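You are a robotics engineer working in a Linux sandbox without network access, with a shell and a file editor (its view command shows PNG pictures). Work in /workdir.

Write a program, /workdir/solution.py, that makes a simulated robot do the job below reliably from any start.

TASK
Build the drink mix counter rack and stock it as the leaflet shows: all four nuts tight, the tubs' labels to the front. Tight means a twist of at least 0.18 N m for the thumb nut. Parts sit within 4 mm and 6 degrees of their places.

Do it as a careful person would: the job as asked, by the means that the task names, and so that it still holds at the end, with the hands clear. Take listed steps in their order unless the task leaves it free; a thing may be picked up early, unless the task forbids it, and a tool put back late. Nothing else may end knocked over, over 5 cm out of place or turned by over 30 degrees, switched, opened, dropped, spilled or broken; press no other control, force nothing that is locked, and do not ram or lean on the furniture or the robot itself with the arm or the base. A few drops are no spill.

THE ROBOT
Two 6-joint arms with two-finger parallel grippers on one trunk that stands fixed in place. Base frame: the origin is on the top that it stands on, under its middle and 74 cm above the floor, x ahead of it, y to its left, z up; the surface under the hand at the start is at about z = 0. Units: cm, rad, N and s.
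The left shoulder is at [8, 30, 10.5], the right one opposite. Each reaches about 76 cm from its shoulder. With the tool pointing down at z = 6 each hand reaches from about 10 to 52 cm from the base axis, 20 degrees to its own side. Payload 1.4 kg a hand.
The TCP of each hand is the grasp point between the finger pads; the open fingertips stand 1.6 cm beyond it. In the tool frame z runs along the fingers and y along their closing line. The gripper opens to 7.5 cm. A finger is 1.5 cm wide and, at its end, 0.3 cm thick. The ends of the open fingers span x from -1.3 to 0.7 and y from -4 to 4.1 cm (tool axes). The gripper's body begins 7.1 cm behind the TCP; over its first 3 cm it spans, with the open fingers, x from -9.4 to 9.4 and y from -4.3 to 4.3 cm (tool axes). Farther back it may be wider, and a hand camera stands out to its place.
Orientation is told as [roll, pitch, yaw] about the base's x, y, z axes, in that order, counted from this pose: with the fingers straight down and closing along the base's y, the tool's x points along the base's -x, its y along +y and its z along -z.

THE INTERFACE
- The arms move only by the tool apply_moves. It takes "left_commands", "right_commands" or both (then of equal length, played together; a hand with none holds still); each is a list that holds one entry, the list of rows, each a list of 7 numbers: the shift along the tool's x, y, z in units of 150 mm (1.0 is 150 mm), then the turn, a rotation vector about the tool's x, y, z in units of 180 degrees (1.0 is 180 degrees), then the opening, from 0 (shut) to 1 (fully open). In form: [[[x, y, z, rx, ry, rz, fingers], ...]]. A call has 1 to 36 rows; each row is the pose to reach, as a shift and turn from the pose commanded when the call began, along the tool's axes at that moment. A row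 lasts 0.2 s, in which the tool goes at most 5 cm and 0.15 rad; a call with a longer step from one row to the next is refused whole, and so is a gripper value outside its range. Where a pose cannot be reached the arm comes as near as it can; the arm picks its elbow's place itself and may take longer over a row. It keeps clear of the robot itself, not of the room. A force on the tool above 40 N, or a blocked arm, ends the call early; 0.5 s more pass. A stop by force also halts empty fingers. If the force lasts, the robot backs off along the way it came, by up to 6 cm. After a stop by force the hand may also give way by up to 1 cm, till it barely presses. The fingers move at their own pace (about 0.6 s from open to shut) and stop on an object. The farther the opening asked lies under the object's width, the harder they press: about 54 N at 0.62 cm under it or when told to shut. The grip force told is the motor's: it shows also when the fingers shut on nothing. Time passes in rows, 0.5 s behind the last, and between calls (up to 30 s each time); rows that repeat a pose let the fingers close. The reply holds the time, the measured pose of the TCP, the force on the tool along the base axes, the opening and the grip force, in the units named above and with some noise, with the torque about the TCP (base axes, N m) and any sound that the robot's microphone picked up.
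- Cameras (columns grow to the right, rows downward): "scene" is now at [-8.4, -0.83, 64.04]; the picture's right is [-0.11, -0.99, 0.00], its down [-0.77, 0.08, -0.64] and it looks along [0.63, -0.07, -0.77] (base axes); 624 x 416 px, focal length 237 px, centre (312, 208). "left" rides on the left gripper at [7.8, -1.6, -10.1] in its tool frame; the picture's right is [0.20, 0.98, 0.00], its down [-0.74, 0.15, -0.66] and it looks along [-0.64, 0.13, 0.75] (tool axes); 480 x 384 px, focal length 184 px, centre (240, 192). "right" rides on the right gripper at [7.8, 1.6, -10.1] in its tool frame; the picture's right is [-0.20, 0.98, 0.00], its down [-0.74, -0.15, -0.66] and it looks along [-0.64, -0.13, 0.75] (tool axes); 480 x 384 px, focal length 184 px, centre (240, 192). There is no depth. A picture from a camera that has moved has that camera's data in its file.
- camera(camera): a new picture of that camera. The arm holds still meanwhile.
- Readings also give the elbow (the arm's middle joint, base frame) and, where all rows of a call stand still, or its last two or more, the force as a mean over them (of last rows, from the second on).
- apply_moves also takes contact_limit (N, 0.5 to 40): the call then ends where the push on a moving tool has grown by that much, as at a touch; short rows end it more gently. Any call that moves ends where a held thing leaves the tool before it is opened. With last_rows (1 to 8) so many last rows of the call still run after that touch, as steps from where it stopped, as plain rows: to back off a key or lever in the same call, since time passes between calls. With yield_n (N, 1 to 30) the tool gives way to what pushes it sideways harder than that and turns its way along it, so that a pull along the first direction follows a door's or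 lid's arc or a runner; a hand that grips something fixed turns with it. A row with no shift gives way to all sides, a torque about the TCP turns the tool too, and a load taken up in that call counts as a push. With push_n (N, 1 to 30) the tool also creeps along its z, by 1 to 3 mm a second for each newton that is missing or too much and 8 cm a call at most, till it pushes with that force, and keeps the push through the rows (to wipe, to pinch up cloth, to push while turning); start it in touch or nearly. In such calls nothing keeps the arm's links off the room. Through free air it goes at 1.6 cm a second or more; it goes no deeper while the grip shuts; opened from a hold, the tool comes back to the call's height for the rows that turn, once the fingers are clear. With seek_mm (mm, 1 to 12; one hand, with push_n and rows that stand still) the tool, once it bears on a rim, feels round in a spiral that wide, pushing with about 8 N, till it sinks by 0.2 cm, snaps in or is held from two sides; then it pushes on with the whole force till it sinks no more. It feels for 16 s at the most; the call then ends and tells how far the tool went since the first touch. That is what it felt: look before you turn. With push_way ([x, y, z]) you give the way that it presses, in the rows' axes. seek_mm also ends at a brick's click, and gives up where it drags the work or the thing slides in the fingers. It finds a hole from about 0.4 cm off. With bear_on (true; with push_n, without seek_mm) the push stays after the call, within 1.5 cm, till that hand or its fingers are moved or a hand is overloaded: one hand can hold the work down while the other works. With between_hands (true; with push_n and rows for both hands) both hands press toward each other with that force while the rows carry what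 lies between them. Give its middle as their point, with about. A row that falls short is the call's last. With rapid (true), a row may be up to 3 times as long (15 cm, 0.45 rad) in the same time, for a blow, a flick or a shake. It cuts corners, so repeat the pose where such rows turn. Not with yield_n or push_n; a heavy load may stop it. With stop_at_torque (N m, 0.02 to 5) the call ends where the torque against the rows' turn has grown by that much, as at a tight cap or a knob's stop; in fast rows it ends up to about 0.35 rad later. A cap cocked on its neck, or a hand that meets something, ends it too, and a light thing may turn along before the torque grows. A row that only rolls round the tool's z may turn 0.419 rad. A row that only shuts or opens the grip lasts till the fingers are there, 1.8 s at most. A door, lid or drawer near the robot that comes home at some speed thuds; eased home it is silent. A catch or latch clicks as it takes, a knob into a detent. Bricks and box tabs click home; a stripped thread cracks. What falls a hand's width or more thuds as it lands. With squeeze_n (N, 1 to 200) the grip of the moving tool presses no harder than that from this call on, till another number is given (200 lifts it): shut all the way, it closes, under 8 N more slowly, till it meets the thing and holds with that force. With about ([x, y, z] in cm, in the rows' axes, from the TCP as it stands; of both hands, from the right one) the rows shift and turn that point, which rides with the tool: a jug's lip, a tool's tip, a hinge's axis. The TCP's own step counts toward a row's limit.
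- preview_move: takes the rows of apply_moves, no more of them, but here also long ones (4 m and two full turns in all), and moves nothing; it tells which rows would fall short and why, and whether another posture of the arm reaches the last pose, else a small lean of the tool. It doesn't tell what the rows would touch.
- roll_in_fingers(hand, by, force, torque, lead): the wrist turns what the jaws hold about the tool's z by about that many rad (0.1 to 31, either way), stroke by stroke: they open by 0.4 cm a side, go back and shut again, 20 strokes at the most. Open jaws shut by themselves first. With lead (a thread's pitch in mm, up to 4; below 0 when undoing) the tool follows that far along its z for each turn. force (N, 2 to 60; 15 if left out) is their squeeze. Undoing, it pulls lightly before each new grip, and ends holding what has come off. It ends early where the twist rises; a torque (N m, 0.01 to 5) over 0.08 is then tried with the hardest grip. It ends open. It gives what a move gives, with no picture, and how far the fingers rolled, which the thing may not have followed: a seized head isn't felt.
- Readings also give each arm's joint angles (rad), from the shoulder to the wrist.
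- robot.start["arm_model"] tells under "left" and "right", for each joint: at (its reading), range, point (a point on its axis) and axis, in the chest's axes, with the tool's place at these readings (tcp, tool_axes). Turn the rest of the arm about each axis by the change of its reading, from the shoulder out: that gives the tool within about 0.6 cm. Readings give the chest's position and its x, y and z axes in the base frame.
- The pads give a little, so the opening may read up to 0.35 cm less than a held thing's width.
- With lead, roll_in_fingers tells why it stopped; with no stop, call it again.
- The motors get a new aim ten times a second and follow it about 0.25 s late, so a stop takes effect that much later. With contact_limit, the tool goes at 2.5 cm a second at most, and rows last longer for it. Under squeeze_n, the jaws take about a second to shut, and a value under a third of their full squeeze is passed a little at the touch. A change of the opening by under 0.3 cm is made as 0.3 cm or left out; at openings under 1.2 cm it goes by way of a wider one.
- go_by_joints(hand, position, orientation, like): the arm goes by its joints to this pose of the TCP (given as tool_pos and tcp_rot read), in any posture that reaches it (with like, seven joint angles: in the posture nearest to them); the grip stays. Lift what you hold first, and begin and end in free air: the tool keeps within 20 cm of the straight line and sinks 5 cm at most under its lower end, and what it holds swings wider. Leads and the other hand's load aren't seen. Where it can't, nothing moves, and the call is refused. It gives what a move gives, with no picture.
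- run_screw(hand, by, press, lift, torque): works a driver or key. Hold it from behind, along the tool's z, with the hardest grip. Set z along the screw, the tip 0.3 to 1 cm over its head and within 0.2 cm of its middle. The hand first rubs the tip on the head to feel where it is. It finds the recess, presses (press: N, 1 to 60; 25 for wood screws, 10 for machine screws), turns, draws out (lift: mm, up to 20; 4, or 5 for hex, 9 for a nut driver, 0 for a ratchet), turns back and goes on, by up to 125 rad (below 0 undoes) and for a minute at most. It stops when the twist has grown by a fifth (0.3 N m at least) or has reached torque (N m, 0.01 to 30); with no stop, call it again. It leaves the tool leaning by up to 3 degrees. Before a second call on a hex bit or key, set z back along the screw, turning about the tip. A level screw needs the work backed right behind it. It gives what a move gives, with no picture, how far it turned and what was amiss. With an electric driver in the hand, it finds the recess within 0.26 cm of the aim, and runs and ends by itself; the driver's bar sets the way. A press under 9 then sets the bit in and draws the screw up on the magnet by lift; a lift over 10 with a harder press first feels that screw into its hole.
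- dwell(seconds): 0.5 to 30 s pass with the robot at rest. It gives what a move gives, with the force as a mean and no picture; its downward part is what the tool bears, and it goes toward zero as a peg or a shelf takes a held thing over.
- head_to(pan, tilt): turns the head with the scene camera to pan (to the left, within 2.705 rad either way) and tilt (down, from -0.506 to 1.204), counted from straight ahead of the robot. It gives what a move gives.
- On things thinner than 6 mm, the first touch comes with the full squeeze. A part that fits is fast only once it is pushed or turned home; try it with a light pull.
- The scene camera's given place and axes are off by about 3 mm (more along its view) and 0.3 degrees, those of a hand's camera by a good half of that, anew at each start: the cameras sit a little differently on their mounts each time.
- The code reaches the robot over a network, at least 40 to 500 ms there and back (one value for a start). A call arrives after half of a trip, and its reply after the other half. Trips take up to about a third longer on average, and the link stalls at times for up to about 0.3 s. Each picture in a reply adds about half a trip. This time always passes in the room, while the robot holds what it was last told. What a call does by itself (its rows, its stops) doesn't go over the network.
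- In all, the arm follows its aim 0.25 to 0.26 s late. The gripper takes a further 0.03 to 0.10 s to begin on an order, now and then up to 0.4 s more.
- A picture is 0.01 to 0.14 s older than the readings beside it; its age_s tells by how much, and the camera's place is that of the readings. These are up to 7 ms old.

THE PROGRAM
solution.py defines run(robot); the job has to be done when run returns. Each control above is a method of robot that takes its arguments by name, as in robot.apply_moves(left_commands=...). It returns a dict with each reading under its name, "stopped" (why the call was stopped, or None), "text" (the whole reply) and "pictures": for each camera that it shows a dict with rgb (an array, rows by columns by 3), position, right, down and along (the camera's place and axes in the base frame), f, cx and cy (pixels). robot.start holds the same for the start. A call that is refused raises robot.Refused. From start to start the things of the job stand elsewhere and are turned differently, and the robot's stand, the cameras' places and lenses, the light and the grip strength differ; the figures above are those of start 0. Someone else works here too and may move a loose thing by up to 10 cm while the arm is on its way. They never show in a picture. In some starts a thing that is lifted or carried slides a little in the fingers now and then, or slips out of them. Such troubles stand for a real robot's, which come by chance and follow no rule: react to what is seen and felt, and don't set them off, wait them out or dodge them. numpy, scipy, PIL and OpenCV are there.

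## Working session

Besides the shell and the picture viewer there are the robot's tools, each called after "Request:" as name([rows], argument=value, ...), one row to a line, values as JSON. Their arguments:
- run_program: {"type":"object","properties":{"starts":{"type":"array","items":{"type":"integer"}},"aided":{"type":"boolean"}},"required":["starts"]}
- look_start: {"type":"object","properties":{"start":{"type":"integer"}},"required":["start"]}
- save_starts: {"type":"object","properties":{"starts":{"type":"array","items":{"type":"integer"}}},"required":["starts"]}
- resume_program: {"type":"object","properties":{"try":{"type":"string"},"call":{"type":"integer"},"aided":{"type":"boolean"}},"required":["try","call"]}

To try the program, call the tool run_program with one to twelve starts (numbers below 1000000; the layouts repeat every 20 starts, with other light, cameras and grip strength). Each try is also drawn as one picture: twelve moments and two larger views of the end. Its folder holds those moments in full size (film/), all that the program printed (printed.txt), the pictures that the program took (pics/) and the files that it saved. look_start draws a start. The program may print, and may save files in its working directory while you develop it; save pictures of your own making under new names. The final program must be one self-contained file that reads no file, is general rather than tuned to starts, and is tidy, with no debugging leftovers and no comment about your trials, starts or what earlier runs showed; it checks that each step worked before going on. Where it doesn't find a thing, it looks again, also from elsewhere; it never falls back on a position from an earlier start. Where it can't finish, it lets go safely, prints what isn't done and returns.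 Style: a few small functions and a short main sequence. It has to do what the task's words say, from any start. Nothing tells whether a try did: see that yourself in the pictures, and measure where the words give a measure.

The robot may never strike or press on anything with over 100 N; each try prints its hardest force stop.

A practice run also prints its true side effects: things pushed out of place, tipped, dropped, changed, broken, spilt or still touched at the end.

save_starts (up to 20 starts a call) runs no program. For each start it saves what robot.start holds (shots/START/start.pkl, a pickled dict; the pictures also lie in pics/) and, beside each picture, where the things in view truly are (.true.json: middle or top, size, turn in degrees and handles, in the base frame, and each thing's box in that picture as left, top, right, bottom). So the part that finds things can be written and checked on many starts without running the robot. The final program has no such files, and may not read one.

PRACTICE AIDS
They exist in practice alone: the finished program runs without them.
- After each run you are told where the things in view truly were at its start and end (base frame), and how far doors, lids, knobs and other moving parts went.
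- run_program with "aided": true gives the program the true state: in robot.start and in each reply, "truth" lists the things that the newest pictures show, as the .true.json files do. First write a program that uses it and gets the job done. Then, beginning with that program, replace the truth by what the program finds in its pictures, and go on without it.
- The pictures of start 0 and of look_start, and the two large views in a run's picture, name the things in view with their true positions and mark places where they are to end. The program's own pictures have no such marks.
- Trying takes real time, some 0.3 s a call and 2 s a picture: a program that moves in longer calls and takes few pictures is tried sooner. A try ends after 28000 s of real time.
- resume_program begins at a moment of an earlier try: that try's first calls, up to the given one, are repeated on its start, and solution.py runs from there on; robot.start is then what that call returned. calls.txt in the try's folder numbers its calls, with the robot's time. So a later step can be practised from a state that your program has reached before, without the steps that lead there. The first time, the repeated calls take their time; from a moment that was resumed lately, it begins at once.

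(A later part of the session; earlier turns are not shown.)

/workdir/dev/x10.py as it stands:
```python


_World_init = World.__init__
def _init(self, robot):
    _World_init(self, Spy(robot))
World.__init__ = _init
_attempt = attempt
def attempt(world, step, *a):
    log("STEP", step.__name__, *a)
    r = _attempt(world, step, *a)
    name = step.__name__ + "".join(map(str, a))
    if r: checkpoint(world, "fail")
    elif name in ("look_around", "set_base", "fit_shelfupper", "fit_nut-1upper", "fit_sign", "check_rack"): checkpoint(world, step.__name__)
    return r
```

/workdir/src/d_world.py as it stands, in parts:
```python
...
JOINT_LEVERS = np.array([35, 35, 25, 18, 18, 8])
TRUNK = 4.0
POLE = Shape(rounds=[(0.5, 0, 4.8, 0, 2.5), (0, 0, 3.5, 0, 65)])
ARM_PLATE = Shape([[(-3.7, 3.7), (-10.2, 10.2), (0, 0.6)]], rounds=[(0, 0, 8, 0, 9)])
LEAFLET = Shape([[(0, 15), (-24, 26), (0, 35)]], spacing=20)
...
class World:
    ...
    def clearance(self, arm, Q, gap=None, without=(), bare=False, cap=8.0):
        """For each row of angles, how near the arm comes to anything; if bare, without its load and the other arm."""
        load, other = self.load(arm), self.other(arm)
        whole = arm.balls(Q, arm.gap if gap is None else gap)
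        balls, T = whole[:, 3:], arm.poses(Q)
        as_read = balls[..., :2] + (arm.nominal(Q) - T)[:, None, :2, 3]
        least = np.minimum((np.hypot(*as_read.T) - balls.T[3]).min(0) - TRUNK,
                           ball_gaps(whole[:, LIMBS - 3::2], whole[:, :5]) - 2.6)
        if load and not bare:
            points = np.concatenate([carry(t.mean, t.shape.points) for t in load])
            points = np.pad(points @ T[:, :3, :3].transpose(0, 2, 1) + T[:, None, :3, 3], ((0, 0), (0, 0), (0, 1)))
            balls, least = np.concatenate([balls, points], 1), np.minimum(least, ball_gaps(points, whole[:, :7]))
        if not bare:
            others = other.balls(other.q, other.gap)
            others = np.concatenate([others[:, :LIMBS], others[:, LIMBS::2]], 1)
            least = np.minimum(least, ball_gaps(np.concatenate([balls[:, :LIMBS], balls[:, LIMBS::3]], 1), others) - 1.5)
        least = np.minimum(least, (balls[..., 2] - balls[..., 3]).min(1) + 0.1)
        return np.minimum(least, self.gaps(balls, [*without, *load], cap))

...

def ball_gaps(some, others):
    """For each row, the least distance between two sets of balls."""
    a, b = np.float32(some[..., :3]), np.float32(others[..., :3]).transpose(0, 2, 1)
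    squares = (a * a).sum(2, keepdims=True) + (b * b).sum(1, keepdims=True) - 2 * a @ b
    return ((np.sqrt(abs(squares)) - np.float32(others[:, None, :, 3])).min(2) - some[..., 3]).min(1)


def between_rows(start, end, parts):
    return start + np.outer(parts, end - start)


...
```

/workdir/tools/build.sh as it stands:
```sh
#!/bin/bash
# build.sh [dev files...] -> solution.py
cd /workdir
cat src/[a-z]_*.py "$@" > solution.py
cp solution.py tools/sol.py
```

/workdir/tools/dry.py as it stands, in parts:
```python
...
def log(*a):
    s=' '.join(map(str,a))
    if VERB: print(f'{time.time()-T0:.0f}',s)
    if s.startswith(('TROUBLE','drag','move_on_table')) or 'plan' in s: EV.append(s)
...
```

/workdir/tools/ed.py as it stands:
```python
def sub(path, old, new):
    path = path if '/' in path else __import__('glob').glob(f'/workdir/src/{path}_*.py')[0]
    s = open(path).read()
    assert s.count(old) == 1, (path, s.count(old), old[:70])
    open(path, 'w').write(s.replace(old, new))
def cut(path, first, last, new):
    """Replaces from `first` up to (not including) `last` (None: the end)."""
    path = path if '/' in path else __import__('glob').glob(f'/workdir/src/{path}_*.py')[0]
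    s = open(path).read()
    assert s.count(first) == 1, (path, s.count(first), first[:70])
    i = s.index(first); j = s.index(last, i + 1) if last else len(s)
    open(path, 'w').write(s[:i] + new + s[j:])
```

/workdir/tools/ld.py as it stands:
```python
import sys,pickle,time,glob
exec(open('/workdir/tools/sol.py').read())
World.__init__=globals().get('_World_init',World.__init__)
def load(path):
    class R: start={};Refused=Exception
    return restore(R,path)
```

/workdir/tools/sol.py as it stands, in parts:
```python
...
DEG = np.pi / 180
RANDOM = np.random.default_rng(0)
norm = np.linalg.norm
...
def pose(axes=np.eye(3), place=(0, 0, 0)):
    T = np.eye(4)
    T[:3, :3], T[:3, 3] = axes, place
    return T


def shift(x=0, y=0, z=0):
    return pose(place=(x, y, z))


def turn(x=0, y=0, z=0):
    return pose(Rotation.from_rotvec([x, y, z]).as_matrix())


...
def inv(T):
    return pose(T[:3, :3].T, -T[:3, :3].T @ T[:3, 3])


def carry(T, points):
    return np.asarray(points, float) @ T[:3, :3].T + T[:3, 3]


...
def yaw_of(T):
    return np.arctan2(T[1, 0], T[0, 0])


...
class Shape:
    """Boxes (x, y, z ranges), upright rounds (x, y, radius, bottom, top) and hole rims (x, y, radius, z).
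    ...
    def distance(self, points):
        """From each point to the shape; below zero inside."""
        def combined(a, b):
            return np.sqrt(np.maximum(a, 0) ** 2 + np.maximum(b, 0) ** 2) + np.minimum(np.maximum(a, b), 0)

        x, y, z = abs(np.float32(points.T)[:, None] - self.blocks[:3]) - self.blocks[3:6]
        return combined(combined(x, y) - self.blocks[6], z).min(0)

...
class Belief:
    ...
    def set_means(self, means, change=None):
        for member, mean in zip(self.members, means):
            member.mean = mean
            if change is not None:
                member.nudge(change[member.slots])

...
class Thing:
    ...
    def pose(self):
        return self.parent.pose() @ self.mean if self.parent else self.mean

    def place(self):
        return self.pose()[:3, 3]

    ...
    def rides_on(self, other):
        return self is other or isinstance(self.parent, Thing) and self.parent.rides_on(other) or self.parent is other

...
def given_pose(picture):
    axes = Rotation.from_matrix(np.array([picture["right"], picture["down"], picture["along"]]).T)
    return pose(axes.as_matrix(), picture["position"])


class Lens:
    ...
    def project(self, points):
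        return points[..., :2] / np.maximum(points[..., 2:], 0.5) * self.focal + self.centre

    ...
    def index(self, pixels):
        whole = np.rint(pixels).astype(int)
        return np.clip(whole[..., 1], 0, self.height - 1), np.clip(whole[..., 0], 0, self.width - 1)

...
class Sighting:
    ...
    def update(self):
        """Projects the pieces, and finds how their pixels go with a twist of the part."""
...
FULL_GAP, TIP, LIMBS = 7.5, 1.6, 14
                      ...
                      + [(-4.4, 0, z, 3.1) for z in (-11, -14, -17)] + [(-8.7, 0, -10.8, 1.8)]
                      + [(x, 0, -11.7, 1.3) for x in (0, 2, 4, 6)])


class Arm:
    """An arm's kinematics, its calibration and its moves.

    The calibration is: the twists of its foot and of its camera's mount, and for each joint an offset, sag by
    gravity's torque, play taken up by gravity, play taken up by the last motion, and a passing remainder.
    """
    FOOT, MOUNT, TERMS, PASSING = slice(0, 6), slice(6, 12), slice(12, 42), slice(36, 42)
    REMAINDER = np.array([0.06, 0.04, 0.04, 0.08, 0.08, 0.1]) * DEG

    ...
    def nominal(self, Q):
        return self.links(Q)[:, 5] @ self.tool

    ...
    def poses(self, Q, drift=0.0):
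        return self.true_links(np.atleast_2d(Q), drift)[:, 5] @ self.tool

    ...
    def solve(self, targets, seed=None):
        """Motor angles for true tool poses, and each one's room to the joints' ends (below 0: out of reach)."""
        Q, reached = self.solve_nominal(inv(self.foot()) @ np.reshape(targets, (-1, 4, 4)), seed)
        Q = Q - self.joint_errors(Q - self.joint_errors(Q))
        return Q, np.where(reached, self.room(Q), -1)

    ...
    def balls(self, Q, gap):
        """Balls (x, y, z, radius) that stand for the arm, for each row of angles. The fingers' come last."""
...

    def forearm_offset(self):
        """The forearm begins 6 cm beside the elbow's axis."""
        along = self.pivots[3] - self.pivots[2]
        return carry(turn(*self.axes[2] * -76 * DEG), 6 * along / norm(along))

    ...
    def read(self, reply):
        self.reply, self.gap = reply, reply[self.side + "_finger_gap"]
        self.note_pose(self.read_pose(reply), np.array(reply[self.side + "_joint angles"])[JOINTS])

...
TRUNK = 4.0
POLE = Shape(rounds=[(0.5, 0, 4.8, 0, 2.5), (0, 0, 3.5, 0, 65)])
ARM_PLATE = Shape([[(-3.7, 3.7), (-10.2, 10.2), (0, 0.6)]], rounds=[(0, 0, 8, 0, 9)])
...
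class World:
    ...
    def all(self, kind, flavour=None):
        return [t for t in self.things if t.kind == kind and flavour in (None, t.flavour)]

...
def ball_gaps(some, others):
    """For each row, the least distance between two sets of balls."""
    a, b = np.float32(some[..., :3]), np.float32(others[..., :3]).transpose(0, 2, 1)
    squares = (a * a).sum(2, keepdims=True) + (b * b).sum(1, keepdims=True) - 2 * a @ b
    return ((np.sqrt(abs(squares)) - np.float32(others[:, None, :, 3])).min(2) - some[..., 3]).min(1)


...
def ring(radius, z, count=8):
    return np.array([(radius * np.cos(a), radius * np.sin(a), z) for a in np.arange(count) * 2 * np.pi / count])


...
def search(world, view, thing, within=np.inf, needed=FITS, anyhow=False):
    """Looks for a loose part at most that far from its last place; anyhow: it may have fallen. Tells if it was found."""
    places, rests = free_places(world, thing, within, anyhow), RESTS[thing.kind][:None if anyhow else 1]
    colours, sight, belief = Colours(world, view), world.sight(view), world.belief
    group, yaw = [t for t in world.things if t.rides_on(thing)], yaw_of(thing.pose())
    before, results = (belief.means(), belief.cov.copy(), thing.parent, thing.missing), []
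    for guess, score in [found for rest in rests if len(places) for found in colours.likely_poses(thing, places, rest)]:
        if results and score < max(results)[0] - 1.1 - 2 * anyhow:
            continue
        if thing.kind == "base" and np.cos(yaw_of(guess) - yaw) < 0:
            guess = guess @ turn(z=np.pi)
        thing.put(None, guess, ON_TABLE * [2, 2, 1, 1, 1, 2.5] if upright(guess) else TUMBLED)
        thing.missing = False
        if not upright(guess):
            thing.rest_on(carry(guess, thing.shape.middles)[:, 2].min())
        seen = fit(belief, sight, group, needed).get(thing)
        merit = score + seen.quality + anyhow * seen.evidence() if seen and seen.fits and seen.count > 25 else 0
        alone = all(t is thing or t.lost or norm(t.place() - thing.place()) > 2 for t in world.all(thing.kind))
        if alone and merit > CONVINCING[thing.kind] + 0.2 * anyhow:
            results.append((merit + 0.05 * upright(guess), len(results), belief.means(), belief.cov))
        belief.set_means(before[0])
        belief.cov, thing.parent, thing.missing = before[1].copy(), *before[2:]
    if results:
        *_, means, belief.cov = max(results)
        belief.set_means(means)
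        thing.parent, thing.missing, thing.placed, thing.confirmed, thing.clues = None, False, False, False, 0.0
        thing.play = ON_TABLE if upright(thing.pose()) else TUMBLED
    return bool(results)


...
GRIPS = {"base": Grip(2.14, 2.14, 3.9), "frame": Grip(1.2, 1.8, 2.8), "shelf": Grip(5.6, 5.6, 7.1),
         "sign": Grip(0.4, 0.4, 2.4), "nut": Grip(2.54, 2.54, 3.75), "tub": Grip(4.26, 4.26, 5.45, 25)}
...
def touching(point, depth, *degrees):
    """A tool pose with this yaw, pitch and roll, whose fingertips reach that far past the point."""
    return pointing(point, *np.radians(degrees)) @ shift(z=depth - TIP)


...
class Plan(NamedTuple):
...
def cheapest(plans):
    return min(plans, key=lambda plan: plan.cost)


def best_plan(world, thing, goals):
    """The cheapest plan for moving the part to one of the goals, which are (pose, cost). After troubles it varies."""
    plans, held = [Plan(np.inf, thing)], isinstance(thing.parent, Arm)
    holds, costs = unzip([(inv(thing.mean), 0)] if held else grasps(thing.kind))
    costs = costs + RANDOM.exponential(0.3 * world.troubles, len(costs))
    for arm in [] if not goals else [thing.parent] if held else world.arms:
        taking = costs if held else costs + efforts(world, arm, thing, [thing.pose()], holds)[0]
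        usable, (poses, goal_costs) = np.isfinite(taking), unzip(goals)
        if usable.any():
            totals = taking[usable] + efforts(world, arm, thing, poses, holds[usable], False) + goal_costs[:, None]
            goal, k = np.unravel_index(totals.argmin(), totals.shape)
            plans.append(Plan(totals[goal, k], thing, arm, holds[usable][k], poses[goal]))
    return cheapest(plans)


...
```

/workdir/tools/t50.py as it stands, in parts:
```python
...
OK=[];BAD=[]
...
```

```bash
cd /workdir && cat > tools/t51.py <<'EOF'
__name__='x'
exec(open('/workdir/tools/t50.py').read())
def B(S): return np.array([s[0].balls(s[2][None],s[1])[0] for s in S])
bo,bb=B(OK),B(BAD)
G={'fore':range(5,11),'wrist':range(11,14),'body':range(14,26),'neck':range(26,30),'stalk':range(30,34),'cam':[34],'fing':range(35,81)}
def F(b,S):
    out={}
    for g,ix in G.items():
        ix=list(ix)
        out[g+'-pole']=(np.hypot(b[:,ix,0],b[:,ix,1])-b[:,ix,3]).min(1)
        if g!='fore':
            ln=np.array([np.r_[b[:,0,:3]+t*(b[:,4,:3]-b[:,0,:3])] for t in np.linspace(0,1,25)]).transpose(1,0,2)
            out[g+'-upper']=ball_gaps(b[:,ix],np.pad(ln,((0,0),(0,0),(0,1))))
        ft=np.array([[(6,30*s[0].sign,z,0) for z in range(0,8)] for s in S],float)
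        out[g+'-foot']=ball_gaps(b[:,ix],ft)
    return out
fo,fb=F(bo,OK),F(bb,BAD)
expl=np.zeros(len(BAD),bool)
for k in fo:
    t=np.sort(fo[k])[:3]
    e=fb[k]<t[0]+0.5
    expl|=e
    print(k,t,e.sum())
print('unexplained',(~expl).sum())
for i in np.flatnonzero(~expl)[:50]:
    arm,gap,q,short,n,text=BAD[i]
    ks=sorted(fo,key=lambda k:fb[k][i]-fo[k].min())[:3]
    print(arm.side[0],arm.nominal(q)[0,:3,3],short,np.round(q/DEG).astype(int),*[f'{k}+{fb[k][i]-fo[k].min():.1f}' for k in ks])
EOF
python3 tools/t51.py
```

```text
849 149
fore-pole [2.95 3.81 3.82] 0
fore-foot [15.63 16.28 16.31] 0
wrist-pole [1.43 1.96 2.63] 0
wrist-upper [12.66 12.77 13.11] 0
wrist-foot [15.97 16.14 16.39] 0
body-pole [2.21 2.44 2.68] 6
body-upper [5.4  5.56 5.8 ] 0
body-foot [7.29 7.62 8.06] 0
neck-pole [3.82 3.95 4.13] 3
neck-upper [7.12 7.32 7.53] 0
neck-foot [ 9.86  9.97 10.46] 0
stalk-pole [4.2  4.23 4.67] 1
stalk-upper [4.01 4.09 4.4 ] 3
stalk-foot [7.43 7.89 8.12] 1
cam-pole [1.57 1.62 2.9 ] 1
cam-upper [2.83 2.89 3.06] 28
cam-foot [6.12 6.46 6.9 ] 2
fing-pole [0.73 0.95 1.48] 3
fing-upper [5.87 5.87 6.09] 2
fing-foot [4.73 6.11 7.17] 0
unexplained 108
l [17.66 24.6   4.86] 0.8 [ 26 -11 134  65  90  -3] cam-upper+0.5 stalk-upper+2.6 cam-foot+3.8
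l [19.09 36.04  6.76] 0.4 [-25 -32 140  59  92   9] cam-upper+0.9 stalk-upper+1.5 cam-foot+2.0
l [20.94 28.47 10.46] 0.5 [  5 -35 133  64  87 -11] cam-upper+0.9 stalk-upper+3.3 cam-foot+3.8
l [11.89 46.12  4.62] 0.4 [-67 -36 148  45  98  17] cam-foot+0.5 stalk-foot+0.8 stalk-upper+0.9
l [12.54 40.68  1.9 ] 0.5 [-59   2 134  62  90   1] cam-upper+1.3 stalk-upper+3.0 cam-foot+3.4
l [1.58 6.53 5.94] 0.5 [121 -25 146  33 131  53] body-pole+1.8 fing-pole+1.9 neck-pole+2.7
l [ 5.72 15.55  3.89] 0.8 [ 82 -29 145  66  96 108] fing-upper+1.1 body-upper+1.6 neck-upper+2.1
l [16.97 18.97  1.9 ] 0.4 [ 51 -11 140  52  90 -21] cam-upper+1.5 cam-foot+1.7 stalk-foot+3.9
l [11.58 42.19  3.82] 1.1 [-98 -16 143  63  77  52] fing-upper+2.2 body-upper+2.6 body-foot+3.5
l [7.59 1.36 1.9 ] 1.2 [ 77  -6 138  24  61 -47] body-pole+0.8 fing-pole+1.2 neck-pole+1.6
l [12.26 21.03  6.78] 0.6 [ 79 -19 137  73  97 -33] fing-upper+0.8 body-upper+2.6 cam-upper+3.2
l [13.63 13.99  9.37] 0.4 [ 65 -38 138  53  91   3] cam-upper+1.3 cam-foot+2.2 stalk-upper+2.8
l [ 4.88 18.18  6.89] 0.5 [ 81 -23 136  70  88  31] fing-upper+1.8 body-upper+3.4 stalk-upper+4.4
l [ 5.47 18.15  6.76] 0.9 [ 93 -41 143  64  97  29] fing-upper+1.0 stalk-upper+1.7 body-upper+1.7
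l [10.34 41.74  6.9 ] 0.6 [-47 -34 142  73  92 -81] fing-upper+0.6 body-upper+1.8 neck-upper+2.3
l [15.43 35.29  3.82] 0.6 [-33  -7 136  66  89   5] cam-upper+0.6 stalk-upper+1.7 fing-upper+3.7
l [ 4.17 -5.78  5.74] 0.8 [ 79  12 111  51  74 109] stalk-pole+1.6 body-pole+2.0 fing-pole+3.2
l [5.55 5.69 3.4 ] 0.8 [ 81 -28 153  19  69 -26] fore-foot+2.4 body-pole+2.9 fing-pole+3.0
l [11.33 18.4   3.88] 1.2 [ 57 -33 146  66  99  91] fing-upper+0.7 body-upper+1.2 neck-upper+1.5
l [12.55 41.28  1.9 ] 0.4 [-73 -16 144  55  88  32] fing-upper+3.2 body-upper+3.4 stalk-foot+3.5
l [ 6.5  -1.38  1.9 ] 1.0 [  75   18  112   59   48 -103] neck-pole+1.9 body-pole+1.9 fing-pole+2.1
l [ 9.47 15.74  1.9 ] 1.1 [ 81 -29 149  53 108  69] body-upper+2.3 fing-upper+2.6 body-foot+2.9
l [ 7.13 16.75  6.74] 0.5 [112 -16 136  71 100 -46] fing-upper+2.5 wrist-pole+3.0 body-upper+3.8
l [11.46 17.92  2.89] 1.0 [ 73 -30 148  61  81 -79] fing-upper+1.4 body-upper+1.5 neck-upper+2.1
l [7.27 1.2  2.68] 0.5 [ 74   0 131  37  53 -69] body-pole+1.6 fing-pole+1.8 neck-pole+1.8
l [5.26 7.49 2.64] 0.4 [112 -13 142  43 132  78] wrist-pole+1.5 body-pole+2.6 neck-pole+2.8
l [3.78 6.94 4.2 ] 0.9 [105 -32 152  24 109  25] body-pole+1.5 fing-pole+1.9 neck-pole+2.5
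l [ 6.38 43.7   4.69] 0.6 [-108    0  131   69   81   25] fing-upper+4.7 stalk-upper+5.8 body-upper+6.1
l [18.9  23.36  9.13] 0.6 [  5 -48 143  63  60 -52] cam-foot+1.1 cam-upper+1.5 fing-upper+2.2
l [5.92 0.04 7.88] 0.5 [ 75 -10 131  33  51 -52] body-pole+0.8 fing-pole+0.9 neck-pole+1.7
l [ 7.3  45.28  2.81] 0.4 [-76 -33 150  51 111  57] body-upper+2.4 fing-upper+2.8 wrist-upper+3.1
l [ 7.45 17.23  6.78] 0.7 [ 86 -34 140  69  78 -66] fing-upper+1.2 body-upper+2.2 neck-upper+3.9
l [ 7.9  44.26 10.19] 1.0 [-87 -41 136  64  79 -28] cam-upper+1.2 cam-foot+3.0 stalk-upper+3.6
l [ 7.93 43.04  7.32] 0.4 [-68 -32 138  75 115  95] fing-upper+1.5 body-upper+2.6 neck-upper+3.8
l [12.66 18.45  4.9 ] 1.0 [ 68 -17 137  63  91 -22] cam-upper+1.0 cam-foot+3.2 stalk-upper+3.5
l [ 9.89 42.54  4.56] 1.1 [-32  -8 141  66 110 -44] fing-upper+2.2 body-upper+2.7 body-foot+3.6
l [ 7.61 17.35  6.51] 0.8 [ 55  -6 132  73  77  32] fing-upper+2.8 body-upper+4.5 fing-foot+5.5
l [7.71 3.09 2.7 ] 0.6 [ 83 -19 148  15  82 -10] body-pole+1.2 neck-pole+2.5 fing-pole+2.6
l [14.21 21.05  2.87] 0.8 [ 78 -18 146  61 100 -49] fing-upper+1.1 body-upper+1.4 body-foot+2.2
l [ 4.17 12.78  2.85] 1.1 [ 64 -26 152  53  72  95] wrist-upper+1.8 wrist-foot+1.8 neck-upper+2.0
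l [21.92 37.19  4.17] 0.6 [-46 -41 154  44  55 -53] cam-foot+1.1 fore-foot+2.1 wrist-upper+2.2
l [14.67 39.33  4.61] 0.6 [-88 -11 142  66  71  46] fing-upper+1.6 body-upper+2.2 body-foot+3.1
l [24.24 28.17  7.57] 0.8 [ -1 -35 141  50  76 -29] cam-upper+1.5 cam-foot+1.6 stalk-upper+3.9
l [ 4.09 14.21  3.84] 0.9 [ 65 -32 151  59  76  96] body-upper+0.9 fing-upper+1.0 neck-upper+1.1
l [11.06 16.07 10.47] 0.4 [ 70 -36 133  65  88  -7] cam-upper+0.8 stalk-upper+3.1 cam-foot+3.8
l [ 7.49 17.66  6.9 ] 0.6 [101 -34 141  73  88 -79] fing-upper+0.8 body-upper+2.2 neck-upper+2.8
l [5.66 5.93 3.47] 0.8 [ 99 -27 151  22 109  25] body-pole+1.2 wrist-pole+1.8 neck-pole+2.5
l [ 6.29 -4.24  5.45] 0.5 [ 70  13 116  48  63  97] stalk-pole+2.1 fing-pole+4.3 cam-pole+5.0
l [5.84 2.6  4.92] 0.8 [ 75  -8 133  39  52 -65] neck-pole+1.3 body-pole+1.6 fing-pole+2.0
l [12.38 40.02  5.69] 1.1 [-93 -17 141  70  77  45] fing-upper+0.9 body-upper+2.0 body-foot+3.4
```

```bash
cd /workdir && cat > tools/t52.py <<'EOF'
__name__='x'
exec(open('/workdir/tools/t50.py').read())
from scipy.optimize import minimize
S=OK+BAD; y=np.r_[np.ones(len(OK)),-np.ones(len(BAD))]
b=np.array([s[0].balls(s[2][None],s[1])[0] for s in S]); sg=np.array([s[0].sign for s in S])
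ln=np.array([b[:,0,:3]+t*(b[:,4,:3]-b[:,0,:3]) for t in np.linspace(0,1,13)]).transpose(1,0,2)
H=b[:,11:]
du=norm(H[:,:,None,:3]-ln[:,None],axis=3).min(2)-H[...,3]
grp=np.zeros(H.shape[1],int); grp[3:19]=1; grp[19:23]=2; grp[23]=3; grp[24:]=4
def parts(p):
    e=np.r_[p[0:4],0][grp]
    pole=np.maximum(abs(H[...,0]-p[4]),0)
    pole=np.hypot(np.maximum(abs(H[...,0]-p[4])-abs(p[13]),0),np.maximum(abs(H[...,1])-abs(p[14]),0))-H[...,3]-p[5]-p[6]*H[...,2]/10-e
    up=du-p[7]-e
    d=np.stack([abs(H[...,0]-6-p[12])-p[8],abs(H[...,1]-30*sg[:,None])-p[9],H[...,2]-p[10]],-1)
    foot=norm(np.maximum(d,0),axis=-1)-H[...,3]-p[11]-e
    return np.stack([pole.min(1),up.min(1),foot.min(1)],1)
def loss(p): return np.logaddexp(0,-y*parts(p).min(1)/0.4).clip(0,6)@np.where(y>0,1,2)
best=None
for k in range(5):
    p0=np.array([0,0,0,0,0,4,0,5,3,8,2,3,0,0.5,0.5])+RANDOM.normal(size=15)*0.6*(k>0)
    r=minimize(loss,p0,method='Powell',options=dict(maxiter=8)); 
    print(round(r.fun),r.x)
    if best is None or r.fun<best.fun: best=r
P=parts(best.x); c=P.min(1); bins=[-9,-2,-1,-.5,0,.5,1,1.5,2,3,19]
print(bins)
for k in range(3):
  m=P.argmin(1)==k
  print(k,np.histogram(c[m&(y>0)],bins)[0],np.histogram(c[m&(y<0)],bins)[0])
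EOF
time python3 tools/t52.py
```

```text
849 149
290 [-7.52 -4.19 -0.57 -0.86 -1.83  2.91 -2.89  4.85  1.22  9.32  4.68  2.07  0.31 -4.97  2.34]
327 [-14.06  -0.86  -0.94  -0.45  -0.79  -0.05  -0.79   4.45   2.92   9.24   4.26   2.26  -1.34  -5.63   2.72]
288 [-8.93 -7.63 -0.49 -0.85 -1.68  3.93 -3.36  4.85  0.61  8.85  4.27  2.74  0.46  3.96  1.89]
285 [-22.88  -5.    -7.15  -0.82  -0.73   4.24  -3.72   4.85   1.61   9.66   4.29   2.04   0.04   2.85  -1.74]
366 [ -0.91  -4.89 -30.86  -0.61  -2.12   1.35   0.2    4.64   0.88  10.02   4.57   1.66   0.85   3.85  -0.48]
[-9, -2, -1, -0.5, 0, 0.5, 1, 1.5, 2, 3, 19]
0 [  0   0   4   7  21  22  31  29  45 184] [ 0  3  5 14  6  1  0  0  0  0]
1 [ 0  2 14 20 23 24 15 16 42 94] [ 0 13 17 12 19  1  0  0  0  0]
2 [ 0  0  7 21 34 19 27 29 40 79] [ 0  5 21 23  8  1  0  0  0  0]
real	0m21.160s
user	0m21.239s
sys	0m0.108s
```

```bash
cd /workdir && grep -ho "would meet[^;]*" runs/*/dev.txt | sort | uniq -c; cat > tools/t53.py <<'EOF'
exec(open('/workdir/tools/t52.py').read().split('def parts')[0])
def parts(p):
    e=np.array([0,0,0,p[0],0])[grp]
    def box(cx,cy,hx,hy,h): return norm(np.maximum(np.stack([abs(H[...,0]-cx)-hx,abs(H[...,1]-cy)-hy,H[...,2]-h],-1),0),axis=-1)
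    pole=np.minimum(np.hypot(H[...,0]-p[1],H[...,1])-p[2],np.hypot(np.maximum(np.hypot(H[...,0]-p[3],H[...,1])-p[4],0),np.maximum(H[...,2]-p[5],0))-p[11])-H[...,3]-e
    up=du-p[7]-e
    foot=box(6,30*sg[:,None],p[8],p[9],p[10])-H[...,3]-p[11]-e
    return np.stack([pole.min(1),up.min(1),foot.min(1)],1)
def loss(p): return np.logaddexp(0,-y*parts(p).min(1)/0.4).clip(0,6)@np.where(y>0,1,2)
best=None
for k in range(8):
    p0=np.array([-0.8,0,3,0.5,4,4,0,5,2,9,4,2])+RANDOM.normal(size=12)*0.8*(k>0)
    r=minimize(loss,p0,method='Powell',options=dict(maxiter=8)); 
    print(round(r.fun),r.x)
    if best is None or r.fun<best.fun: best=r
P=parts(best.x); c=P.min(1); bins=[-9,-2,-1,-.5,0,.5,1,1.5,2,3,19]
print(bins)
for k in range(3):
  m=P.argmin(1)==k
  print(k,np.histogram(c[m&(y>0)],bins)[0],np.histogram(c[m&(y<0)],bins)[0])
EOF
time python3 tools/t53.py
```

```text
     24 would meet the robot's body
849 149
268 [ -0.42 -15.93   3.    -0.36   3.93   3.82   0.     4.41   1.6    9.78   4.33   1.93]
267 [-0.46 -3.69  1.73 -0.37  3.42  3.56  0.33  4.47  1.27  9.35  3.92  2.5 ]
268 [ -0.44 -15.02   2.41  -0.21   3.44   3.58  -0.81   4.43   1.4    9.46   4.01   2.34]
277 [-0.87 -3.64  1.85 -1.08  2.39  2.73  1.08  4.82  0.46  7.78  2.86  4.29]
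267 [-0.37 -4.01  1.7  -0.07  4.23  4.08 -1.03  4.37  1.98 10.25  4.73  1.35]
269 [ -0.42 -25.57   4.39  -0.85   3.78   3.57   1.27   4.42   1.27   9.27   3.91   2.54]
401 [-57.26  -3.71   1.78  -0.79   5.08   4.12   0.04   6.73   1.79  10.49   4.86   1.17]
271 [ -0.59 -24.08  13.59  -0.95   3.19   3.42  -0.23   4.58   0.97   8.84   3.43   3.17]
[-9, -2, -1, -0.5, 0, 0.5, 1, 1.5, 2, 3, 19]
0 [  0   0   0   6  26  20  19  22  55 188] [ 0  1 12 13  2  0  1  0  0  0]
1 [ 0  2 14 19 23 25 13 18 41 96] [ 0  9 21 14 18  0  0  0  0  0]
2 [ 0  0  5 22 35 20 25 25 52 78] [ 0  6 22 22  5  3  0  0  0  0]
real	0m33.482s
user	0m33.539s
sys	0m0.120s
```

```bash
cd /workdir && cat tools/ed.py; cat tools/dryall.sh; cat tools/dry.py 2>/dev/null | head -120
```

```text
def sub(path, old, new):
    path = path if '/' in path else __import__('glob').glob(f'/workdir/src/{path}_*.py')[0]
    s = open(path).read()
    assert s.count(old) == 1, (path, s.count(old), old[:70])
    open(path, 'w').write(s.replace(old, new))
def cut(path, first, last, new):
    """Replaces from `first` up to (not including) `last` (None: the end)."""
    path = path if '/' in path else __import__('glob').glob(f'/workdir/src/{path}_*.py')[0]
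    s = open(path).read()
    assert s.count(first) == 1, (path, s.count(first), first[:70])
    i = s.index(first); j = s.index(last, i + 1) if last else len(s)
    open(path, 'w').write(s[:i] + new + s[j:])
#!/bin/bash
cd /workdir; export OMP_NUM_THREADS=1 OPENBLAS_NUM_THREADS=1
echo ${@:-$(seq 0 19)} | tr ' ' '\n' | xargs -P 2 -I{} sh -c 'timeout 280 python3 tools/dry.py {} 2>&1 | grep -v ^checkpoint | tail -n 8 | grep -v "^missing" | cut -c1-220'
"""Dry run: perfect perception and execution, to test planning on a saved start."""
import sys,pickle,time,glob,json,os
exec(open('/workdir/tools/sol.py').read())
N=int(sys.argv[1]); VERB=len(sys.argv)>2
start=pickle.load(open(f'/workdir/shots/{N}/start.pkl','rb'))
truth=json.load(open(glob.glob(f'/workdir/shots/{N}/pics/*scene*.true.json')[0]))
truth=truth if isinstance(truth,list) else truth.get('things',truth)
class Refused(Exception): pass
class R: pass
R.start=start; R.Refused=Refused
T0=time.time(); ROWS=[0]; EV=[]
def log(*a):
    s=' '.join(map(str,a))
    if VERB: print(f'{time.time()-T0:.0f}',s)
    if s.startswith(('TROUBLE','drag','move_on_table')) or 'plan' in s: EV.append(s)
World.__init__=_World_init; w=World(R); w.view=lambda a:None; w.study=lambda *a:{}
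SEED=int(os.environ.get('SEED',0)); rng=np.random.default_rng(N+100+1000*SEED); RANDOM=np.random.default_rng(SEED)
for a in w.arms:
    a.mean[:3]=np.array([1.4,.35*a.sign,-.3])+rng.normal(size=3)*.3; a.mean[3:6]=rng.normal(size=3)*.5*DEG
    a.mean[12:18]=np.array([0,0,0,2,0,0])*DEG+rng.normal(size=6)*np.array([.6,.6,.6,1.5,1.5,4])*DEG
expect_parts(w); parts=[t for t in w.things if t.missing]; w.surveyed=True
for k,fl,T,e in truth_list(truth):
    t=next((t for t in parts if t.kind==k and t.flavour==fl and t.missing),None)
    if t: t.mean=planar(*T[:2,3],yaw_of(T)); t.missing=False; t.confirmed=True
h=w.all('holder')[0]
sg=[T for k,fl,T,e in truth_list(truth) if k=='sign'][0]
fr=min([T for k,fl,T,e in truth_list(truth) if k=='frame'],key=lambda T:norm(T[:3,3]-sg[:3,3]))
h.mean=planar(*fr[:2,3],yaw_of(fr)); h.missing=False
if carry(inv(h.mean),sg[:3,3])[0]>0: print('holder flipped?')
if any(t.missing for t in parts): print('missing',[str(t) for t in parts if t.missing])
for t in parts:
    if t.missing: t.missing=False; t.mean=planar(22+rng.random()*8,30+rng.random()*6,0)
find_bounds(w,Colours(w,w.head.view(start['pictures']['scene'])))
def move(aims,**o):
    for a,rows in aims.items(): a.q=np.array(rows[-1])-0; a.lead=np.zeros(6); ROWS[0]+=len(rows)+3
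def follow(self,path,free=True,**o):
    self.q=np.array(path[-1]); ROWS[0]+=len(path)+3
Arm.follow=follow
def grip(self,gap,force=200):
    self.opening=min(gap,FULL_GAP); self.gap=self.opening; ROWS[0]+=5
    if gap==0:
        t=min(w.things,key=lambda t:t.shape.distance(carry(inv(t.pose()),[self.pose()[:3,3]+self.pose()[:3,2]]))[0]); self.gap=GRIPS[t.kind].least
Arm.grip=grip
holds_it=lambda a,t:True
search=lambda *a,**k:True
shows=lambda w,a,t:True
label_doubt=lambda t:0
def search_near(w,place,things,*a):
    for t in things: t.missing=False
    return []
def drag(w,base,way):
    count,holds=plan_drag(w,base,way); log('drag',count,'of',len(way))
    if count<min(3,len(way)): raise Trouble('the hands cannot slide the base on')
    w.park(w.right)
    for arm,g in zip(w.arms,holds): close_in(w,arm,base,g)
    base.put(None,way[count-1]@planar(*rng.normal(size=3)*[.3,.3,.02]),ON_TABLE)
    for arm,g in zip(w.arms,holds):
        arm.q=arm.solve(base.pose()@g)[0][0]; arm.grip(2.84)
    for arm in w.arms: back_off(w,arm)
def fit_nut(w,side,level):
    nut=w.at('nut',stud(w,side,level)) or set_nut(w,side,level)
    foot=stud(w,side,level)[:3,3]
    ranges={arm:free_turn(w,arm,nut,foot) for arm in w.arms}; arm=max(ranges,key=lambda a:np.ptp(ranges[a])); low,high=ranges[arm]
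    log('   plan turn',arm.side,round((high-low)/DEG))
    if high-low<(30-3*w.troubles)*DEG: raise Trouble('neither hand can turn a nut')
    w.work_with(arm).grip(LOOSE_GAP); reach(w,arm,*[nut_tool(foot,high,t) for t in (3,2.3)])
    arm.advance(nut_tool(foot,high)); nut.mean=nut.mean@shift(z=-.55); back_off(w,arm)
for a in w.arms: a.q=a.solve(a.parked())[0][0]
out=[]
try:
    for step,*args in [(set_base,),(fit_frame,1),(fit_frame,-1),(fit_shelf,'lower'),(fit_shelf,'upper'),*[(fit_nut,s,l) for l in STEPS for s in (1,-1)],(fit_sign,),*[(stock,l,p) for l in STOCK for p in (0,1,-1)],(check_rack,),(withdraw,)]:
        EV.clear(); r=_attempt(w,step,*args)
        if r: raise Trouble(r)
        out.append(step.__name__.replace('fit_','')[:2]+''.join('D' if e.startswith('drag') else 'm' if e.startswith('move_on') else '!' if e.startswith('TROUBLE') else '' for e in EV)+''.join(':'+e.split()[-1] for e in EV if 'plan turn' in e))
        out[-1]+=''.join(e[e.index(']')+1:] for e in EV if 'plan site' in e)
        for e in dict.fromkeys(EV):
            if e.startswith('TROUBLE'): print('  ',N,args,e)
    for arm in w.arms: w.park(arm)
except Trouble as e:
    for x in dict.fromkeys(EV):
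        if x.startswith('TROUBLE'): print('  ',x)
    print('  FAIL',N,step.__name__,args,e); os.makedirs('/tmp/dry',exist_ok=True); os.chdir('/tmp/dry'); R.start=start; del w.view,w.study; checkpoint(w,f'dry{N}')
b=w.all('base')[0]
print(N,f'cpu {time.time()-T0:.0f} rows {ROWS[0]*.2:.0f}s',b.place()[:2].round(),round(yaw_of(b.pose())/DEG),' '.join(out))
```

```bash
cd /workdir && python3 - <<'EOF'
exec(open('tools/ed.py').read())
sub('c','''+ [(x, 0, -11.7, 1.3) for x in (0, 2, 4, 6)])
''','''+ [(x, 0, -11.7, 1.3) for x in (0, 2, 4, 6)])
TRUNK = Shape([[(4.5, 7.5), (y - 9.6, y + 9.6), (0, 4.2)] for y in (-30, 30)],
              rounds=[(-0.2, 0, 3.7, 0, 3.7), (0, 0, 2.2, 0, 65)], spacing=20)
''')
sub('c','''    def forearm_offset(self):''','''    def own_gaps(self, Q, balls):
        """For each row, about how far the balls are from where the robot refuses to go, going by its readings."""
        as_read = balls[:, 5:, :3] + (self.nominal(Q) - self.poses(Q))[:, None, :3, 3]
        gaps = TRUNK.distance(as_read.reshape(-1, 3)).reshape(len(Q), -1) - balls[:, 5:, 3]
        return np.minimum(gaps.min(1) - 1.6, ball_gaps(balls[:, LIMBS:], balls[:, :5]) - 0.8)

    def is_let(self, T, gap):
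        """Whether the robot lets the tool come to this pose, and a little farther. Near its body, it is asked."""
        Q = self.solve([T @ shift(z=-8), T @ shift(z=0.6)])[0]
        if self.own_gaps(Q, self.balls(Q, gap))[1] > 1.5:
            return True
        rows = [[*row[:6], gap / FULL_GAP] for row in self.rows([*np.linspace(self.q, Q[0], 10), Q[1]])]
        text = self.robot.preview_move(**{self.side + "_commands": [rows]})["text"]
        return not ("robot's body" in text and "no clear posture" in text)

    def forearm_offset(self):''')
s=open('src/d_world.py').read()
i=s.index('def ball_gaps'); j=s.index('def between_rows')
bg=s[i:j]
open('src/d_world.py','w').write(s[:i]+s[j:])
sub('c','class Arm:',bg+'class Arm:')
sub('d','TRUNK = 4.0\n','')
sub('d','rounds=[(0, 0, 8, 0, 9)])','rounds=[(0, 0, 5.5, 0, 9)])')
cut('d','        balls, T = whole[:, 3:], arm.poses(Q)','        if load and not bare:','''        balls, T, least = whole[:, 3:], arm.poses(Q), arm.own_gaps(np.atleast_2d(Q), whole)
''')
cut('f','            goal, k = np.unravel_index','    return cheapest(plans)','''            for k in np.argsort(totals.min(0))[:15]:
                grasp, goal = holds[usable][k], totals[:, k].argmin()
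                if held or totals[goal, k] == np.inf or arm.is_let(thing.pose() @ grasp, GRIPS[thing.kind].opening):
                    plans.append(Plan(totals[goal, k], thing, arm, grasp, poses[goal]))
                    break
''')
sub('e','''        *_, means, belief.cov = max(results)
        belief.set_means(means)
''','''        *_, means, belief.cov = max(results)
        belief.set_means(means)
        back = inv(thing.mean) @ last
        thing.mean = thing.mean @ turn(z=thing.shape.round * np.arctan2(back[1, 0] - back[0, 1], back[0, 0] + back[1, 1]))
''')
sub('e','''    group, yaw = [t for t in world.things if t.rides_on(thing)], yaw_of(thing.pose())''','''    group, last = [t for t in world.things if t.rides_on(thing)], thing.pose()''')
sub('e','np.cos(yaw_of(guess) - yaw) < 0','guess[:2, 0] @ last[:2, 0] < 0')
sub('tools/dry.py','Arm.follow=follow\n','''Arm.follow=follow
def is_let(self,T,gap):
    Q=self.solve([T@shift(z=.6)])[0]; g=self.own_gaps(Q,self.balls(Q,gap))[0]
    if g<1.5: log('   asked',round(g,2))
    return g>0.5
Arm.is_let=is_let
''')
EOF
tools/build.sh dev/dev.py dev/x10.py; python3 tools/t50.py | head -2; SEED=1 tools/dryall.sh 1 8 3 4
```

```text
849 149
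ok [  1   7  50  41  56 525  76  16  10  67]
   TROUBLE set_base neither hand can take a nut to its place 
  FAIL 8 set_base [] neither hand can take a nut to its place
8 cpu 20 rows 42s [ 27. -14.] -84 
1 cpu 36 rows 911s [21. -6.] -99 semD 60 12.0 3.1 0 True fr fr sh sh nu:90 nu:100 nu:55 nu:50 si st st stm st st stm ch wi
   3 ['lower', -1] TROUBLE no viewpoint
3 cpu 46 rows 987s [20. -1.] -90 semmmmD 60 7.0 3.1 0 True fr fr sh sh nu:80 nu:95 nu:50 nu:55 si st st st st st st! ch wi
4 cpu 35 rows 868s [21. -6.] -100 semmmD 60 15.0 2.6 0 True fr fr sh sh nu:85 nu:100 nu:55 nu:50 si st st st st st st ch wi
```

```bash
cd /workdir && cat > tools/t54.py <<'EOF'
exec(open('/workdir/tools/ld.py').read())
w=load('runs/040_start128/state_fail.pkl')
w.fixtures.update({a.side:(ARM_PLATE,shift(*a.pivots[0,:2])) for a in w.arms})
nut=min(w.all('nut'),key=lambda t:norm(t.place()-[7.5,1.5,0])); print(nut.place())
for arm in w.arms:
    A=[(y,p,r) for y in range(0,360,10) for p in range(-80,81,10) for r in (0,)]
    T=np.array([touching(nut.place()+[0,0,1.1],0.75,*a) for a in A])
    Q,room=arm.solve(T); ok=room>0
    b=arm.balls(Q,3.75); own=arm.own_gaps(Q,b); fx=w.gaps(b[:,3:],[nut]); tb=(b[:,3:,2]-b[:,3:,3]).min(1)
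    for k in np.argsort(-np.where(ok&(tb>-0.1),own,-9))[:8]:
        print(arm.side,A[k],f'own {own[k]:.2f} fix {fx[k]:.2f} table {tb[k]:.2f} room {room[k]:.2f}',arm.nominal(Q[k])[0,:3,3])
EOF
python3 tools/t54.py
```

```text
[7.6  1.25 0.  ]
left (190, 50, 0) own 0.64 fix 1.88 table 0.27 room 0.22 [7.04 0.71 1.6 ]
left (20, -30, 0) own 0.28 fix 0.23 table 0.26 room 0.58 [6.86 0.55 1.93]
left (200, 50, 0) own 0.25 fix 1.51 table 0.27 room 0.25 [7.02 0.75 1.77]
left (30, -30, 0) own -0.02 fix 0.45 table 0.26 room 0.38 [6.86 0.6  2.1 ]
left (210, 50, 0) own -0.13 fix 1.15 table 0.27 room 0.26 [6.96 0.8  1.98]
left (10, -30, 0) own -0.18 fix 0.23 table 0.26 room 0.62 [6.82 0.51 1.79]
left (40, -30, 0) own -0.33 fix 0.78 table 0.26 room 0.16 [6.84 0.65 2.29]
left (40, -20, 0) own -0.37 fix 0.89 table 0.28 room 0.08 [6.71 0.39 2.39]
right (10, -30, 0) own 1.03 fix 0.23 table 0.26 room 0.43 [7.08 3.15 2.29]
right (0, -30, 0) own 0.88 fix 0.29 table 0.26 room 0.55 [7.12 3.09 2.36]
right (180, 50, 0) own 0.83 fix 0.13 table 0.27 room 0.00 [7.35 3.03 2.22]
right (350, -20, 0) own 0.64 fix 0.05 table 0.28 room 0.64 [7.   3.17 2.67]
right (20, -30, 0) own 0.61 fix 0.23 table 0.26 room 0.32 [7.03 3.21 2.24]
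right (350, -30, 0) own 0.58 fix -0.92 table 0.26 room 0.60 [7.15 3.02 2.45]
right (170, 50, 0) own 0.52 fix -2.01 table 0.27 room 0.24 [7.36 2.94 2.33]
right (340, -10, 0) own 0.40 fix 0.02 table 0.31 room 0.37 [6.82 3.3  2.91]
```

```bash
cd /workdir && ls runs/040_start128/o*.jpg | tail -8; grep -n "o[0-9]* " runs/040_start128/dev.txt | tail -4 | cut -c1-200; ls runs/040_start128/pics | tail -3
```

```text
runs/040_start128/o022.jpg
runs/040_start128/o023.jpg
runs/040_start128/o024.jpg
runs/040_start128/o025.jpg
runs/040_start128/o026.jpg
runs/040_start128/o027.jpg
runs/040_start128/o028.jpg
runs/040_start128/o029.jpg
135:[89 232s]   o26 right d0.07,0.03 fit 328/328 nut:52:0.94 nut[ 0.13 -0.5  -0.06] y-82 t0.0/0 base[ 0.11 -0.63  0.  ] y-0 t0.1/0
140:[94 244s]   o27 right d0.03,0.14 fit 362/387 nut:51:0.94 nut[ 0.09 -0.55 -0.05] y-53 t0.0/0 base[ 0.11 -0.63 -0.  ] y-0 t0.1/0
150:[99 252s]   o28 right d0.04,0.17 fit 362/387 nut:51:0.92 nut[ 0.1  -0.56 -0.05] y-55 t0.0/0 base[ 0.11 -0.63 -0.  ] y-0 t0.1/0
151:[101 255s]   o29 right d0.03,0.09 fit 267/279 nut:52:0.92 nut[ 0.1  -0.55 -0.05] y-55 t0.0/0 base[ 0.11 -0.63 -0.  ] y-0 t0.1/0
127_right.png
129_right.json
129_right.png
```

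```bash
cd /workdir && cat > tools/t55.py <<'EOF'
exec(open('/workdir/tools/ld.py').read())
s=pickle.load(open('shots/8/start.pkl','rb')); p=s['pictures']['scene']; L=Lens(p); C=inv(given_pose(p))
k=8; im=cv2.resize(p['rgb'][:,:,::-1].copy(),None,fx=k,fy=k,interpolation=cv2.INTER_CUBIC)
for (x,r,z,col) in ((0.5,4.8,0,(0,0,255)),(0,4.0,0,(0,255,0)),(0,3.7,3.7,(255,0,0)),(0,2.2,10,(255,255,0))):
    px=(L.project(carry(C,ring(r,z,60)+[x,0,0]))+.5)*k
    for q in px: cv2.circle(im,tuple(np.int32(q)),1,col,-1)
c=np.int32(L.project(carry(C,[2,0,0]))*k)
cv2.imwrite('view/a.png',im[c[1]-260:c[1]+340,c[0]-330:c[0]+330])
EOF
python3 tools/t55.py
```

```text
(no output)
```

View /workdir/view/a.png

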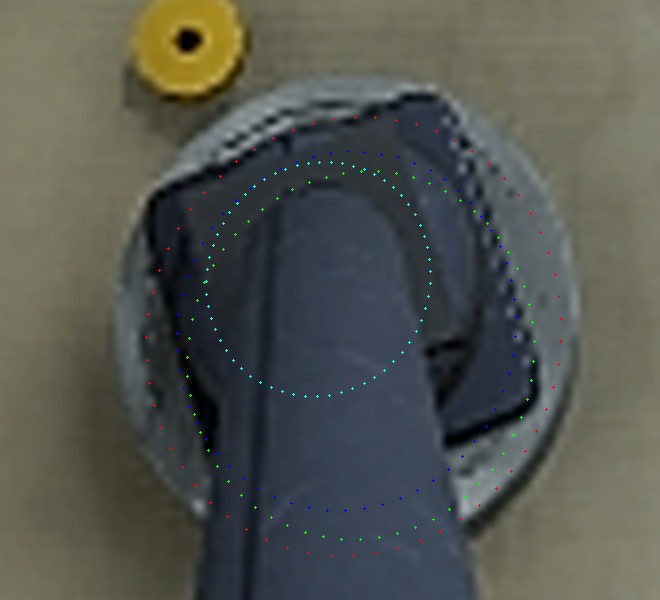

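```bash
cd /workdir && python3 - <<'EOF'
exec(open('tools/ed.py').read())
sub('d','POLE = Shape(rounds=[(0.5, 0, 4.8, 0, 2.5), (0, 0, 3.5, 0, 65)])','POLE = Shape(rounds=[(0.5, 0, 4.8, 0, 2.5), (0, 0, 2.5, 0, 65)])')
EOF
tools/build.sh dev/dev.py dev/x10.py; for s in 1 2 3 4; do SEED=$s timeout 100 tools/dryall.sh 8 & [ $((s%2)) = 0 ] && wait; done
```

```text
   TROUBLE set_base neither hand can take a nut to its place 
  FAIL 8 set_base [] neither hand can take a nut to its place
8 cpu 19 rows 42s [ 27. -14.] -84 
8 cpu 28 rows 905s [21. -6.] -101 semmmmD 50 13.0 1.5 0 True fr fr sh sh nu:90 nu:100 nu:55 nu:45 si st st st st st st ch wi
8 cpu 29 rows 911s [21. -6.] -99 semmmmD 60 13.0 1.5 0 True fr fr sh sh nu:85 nu:100 nu:50 nu:50 si st st st st st st ch wi
8 cpu 31 rows 933s [24. -7.] -101 semmmmD 60 7.0 2.3 0 True fr fr sh sh nu:80 nu:95 nu:50 nu:45 si st st st st st st ch wi
```

```bash
cd /workdir && sed -i "s#runs/040_start128/state_fail.pkl#'+sys.argv[1]+'#" tools/t54.py && SEED=1 tools/dryall.sh 8 >/dev/null; python3 tools/t54.py /tmp/dry/state_dry8.pkl | awk 'NR<5 || (NR>9 && NR<14)'; for r in 038_start100 038_start105 039_start107 039_start109 040_start116 040_start118 040_start120 040_start121 040_start122 040_start123 040_start124 040_start128; do python3 - $r <<'EOF' 2>/dev/null
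exec(open('/workdir/tools/ld.py').read())
w=load(glob.glob(f'runs/{sys.argv[1]}/state_*.pkl')[0])
T=touching((8,1.5,1.1),.75,10,-30)
print(sys.argv[1],*[a.nominal(a.solve(T)[0])[0,:3,3]-T[:3,3] for a in w.arms])
EOF
done
```

```text
[7.5 1.8 0. ]
left (190, 50, 0) own 0.40 fix 1.73 table 0.26 room 0.23 [6.6  1.72 1.68]
left (200, 50, 0) own 0.35 fix 1.68 table 0.26 room 0.25 [6.55 1.83 1.76]
left (180, 50, 0) own 0.04 fix 1.36 table 0.26 room 0.01 [6.62 1.62 1.62]
right (20, -30, 0) own -0.22 fix 0.24 table 0.26 room 0.36 [5.23 3.63 1.88]
right (10, -30, 0) own -0.51 fix 0.24 table 0.26 room 0.47 [5.26 3.54 2.01]
right (30, -30, 0) own -0.60 fix 0.46 table 0.26 room 0.26 [5.18 3.72 1.77]
right (0, -20, 0) own -0.81 fix 0.64 table 0.27 room 0.63 [5.07 3.64 2.43]
038_start100 [-1.07 -1.13 -0.06] [-1.38  1.02  0.51]
038_start105 [-1.29 -0.84  0.2 ] [-1.8   1.54  0.02]
039_start107 [-1.37  0.06  0.5 ] [-0.94 -0.24  0.76]
039_start109 [-0.16 -1.98  0.12] [ 1.59 -1.15  0.84]
040_start116 [0.49 0.64 0.52] [ 0.51 -0.23  0.66]
040_start118 [-0.07  0.11  0.46] [-0.28  0.61  0.46]
040_start120 [-1.34 -1.27 -0.16] [-1.75  0.95  0.52]
040_start121 [-0.4  -1.22  0.39] [-0.14  1.19 -0.19]
040_start122 [ 0.79 -0.12  0.7 ] [ 0.15 -0.25  0.19]
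040_start123 [ 0.32 -0.54  0.27] [ 0.11 -0.05  0.12]
040_start124 [-0.43 -0.19  0.05] [-0.36  0.32  0.59]
040_start128 [-1.18 -0.81 -0.06] [-0.93  1.81  0.45]
```

```bash
cd /workdir && tools/build.sh dev/dev.py dev/x10.py
```

```text
(no output)
```

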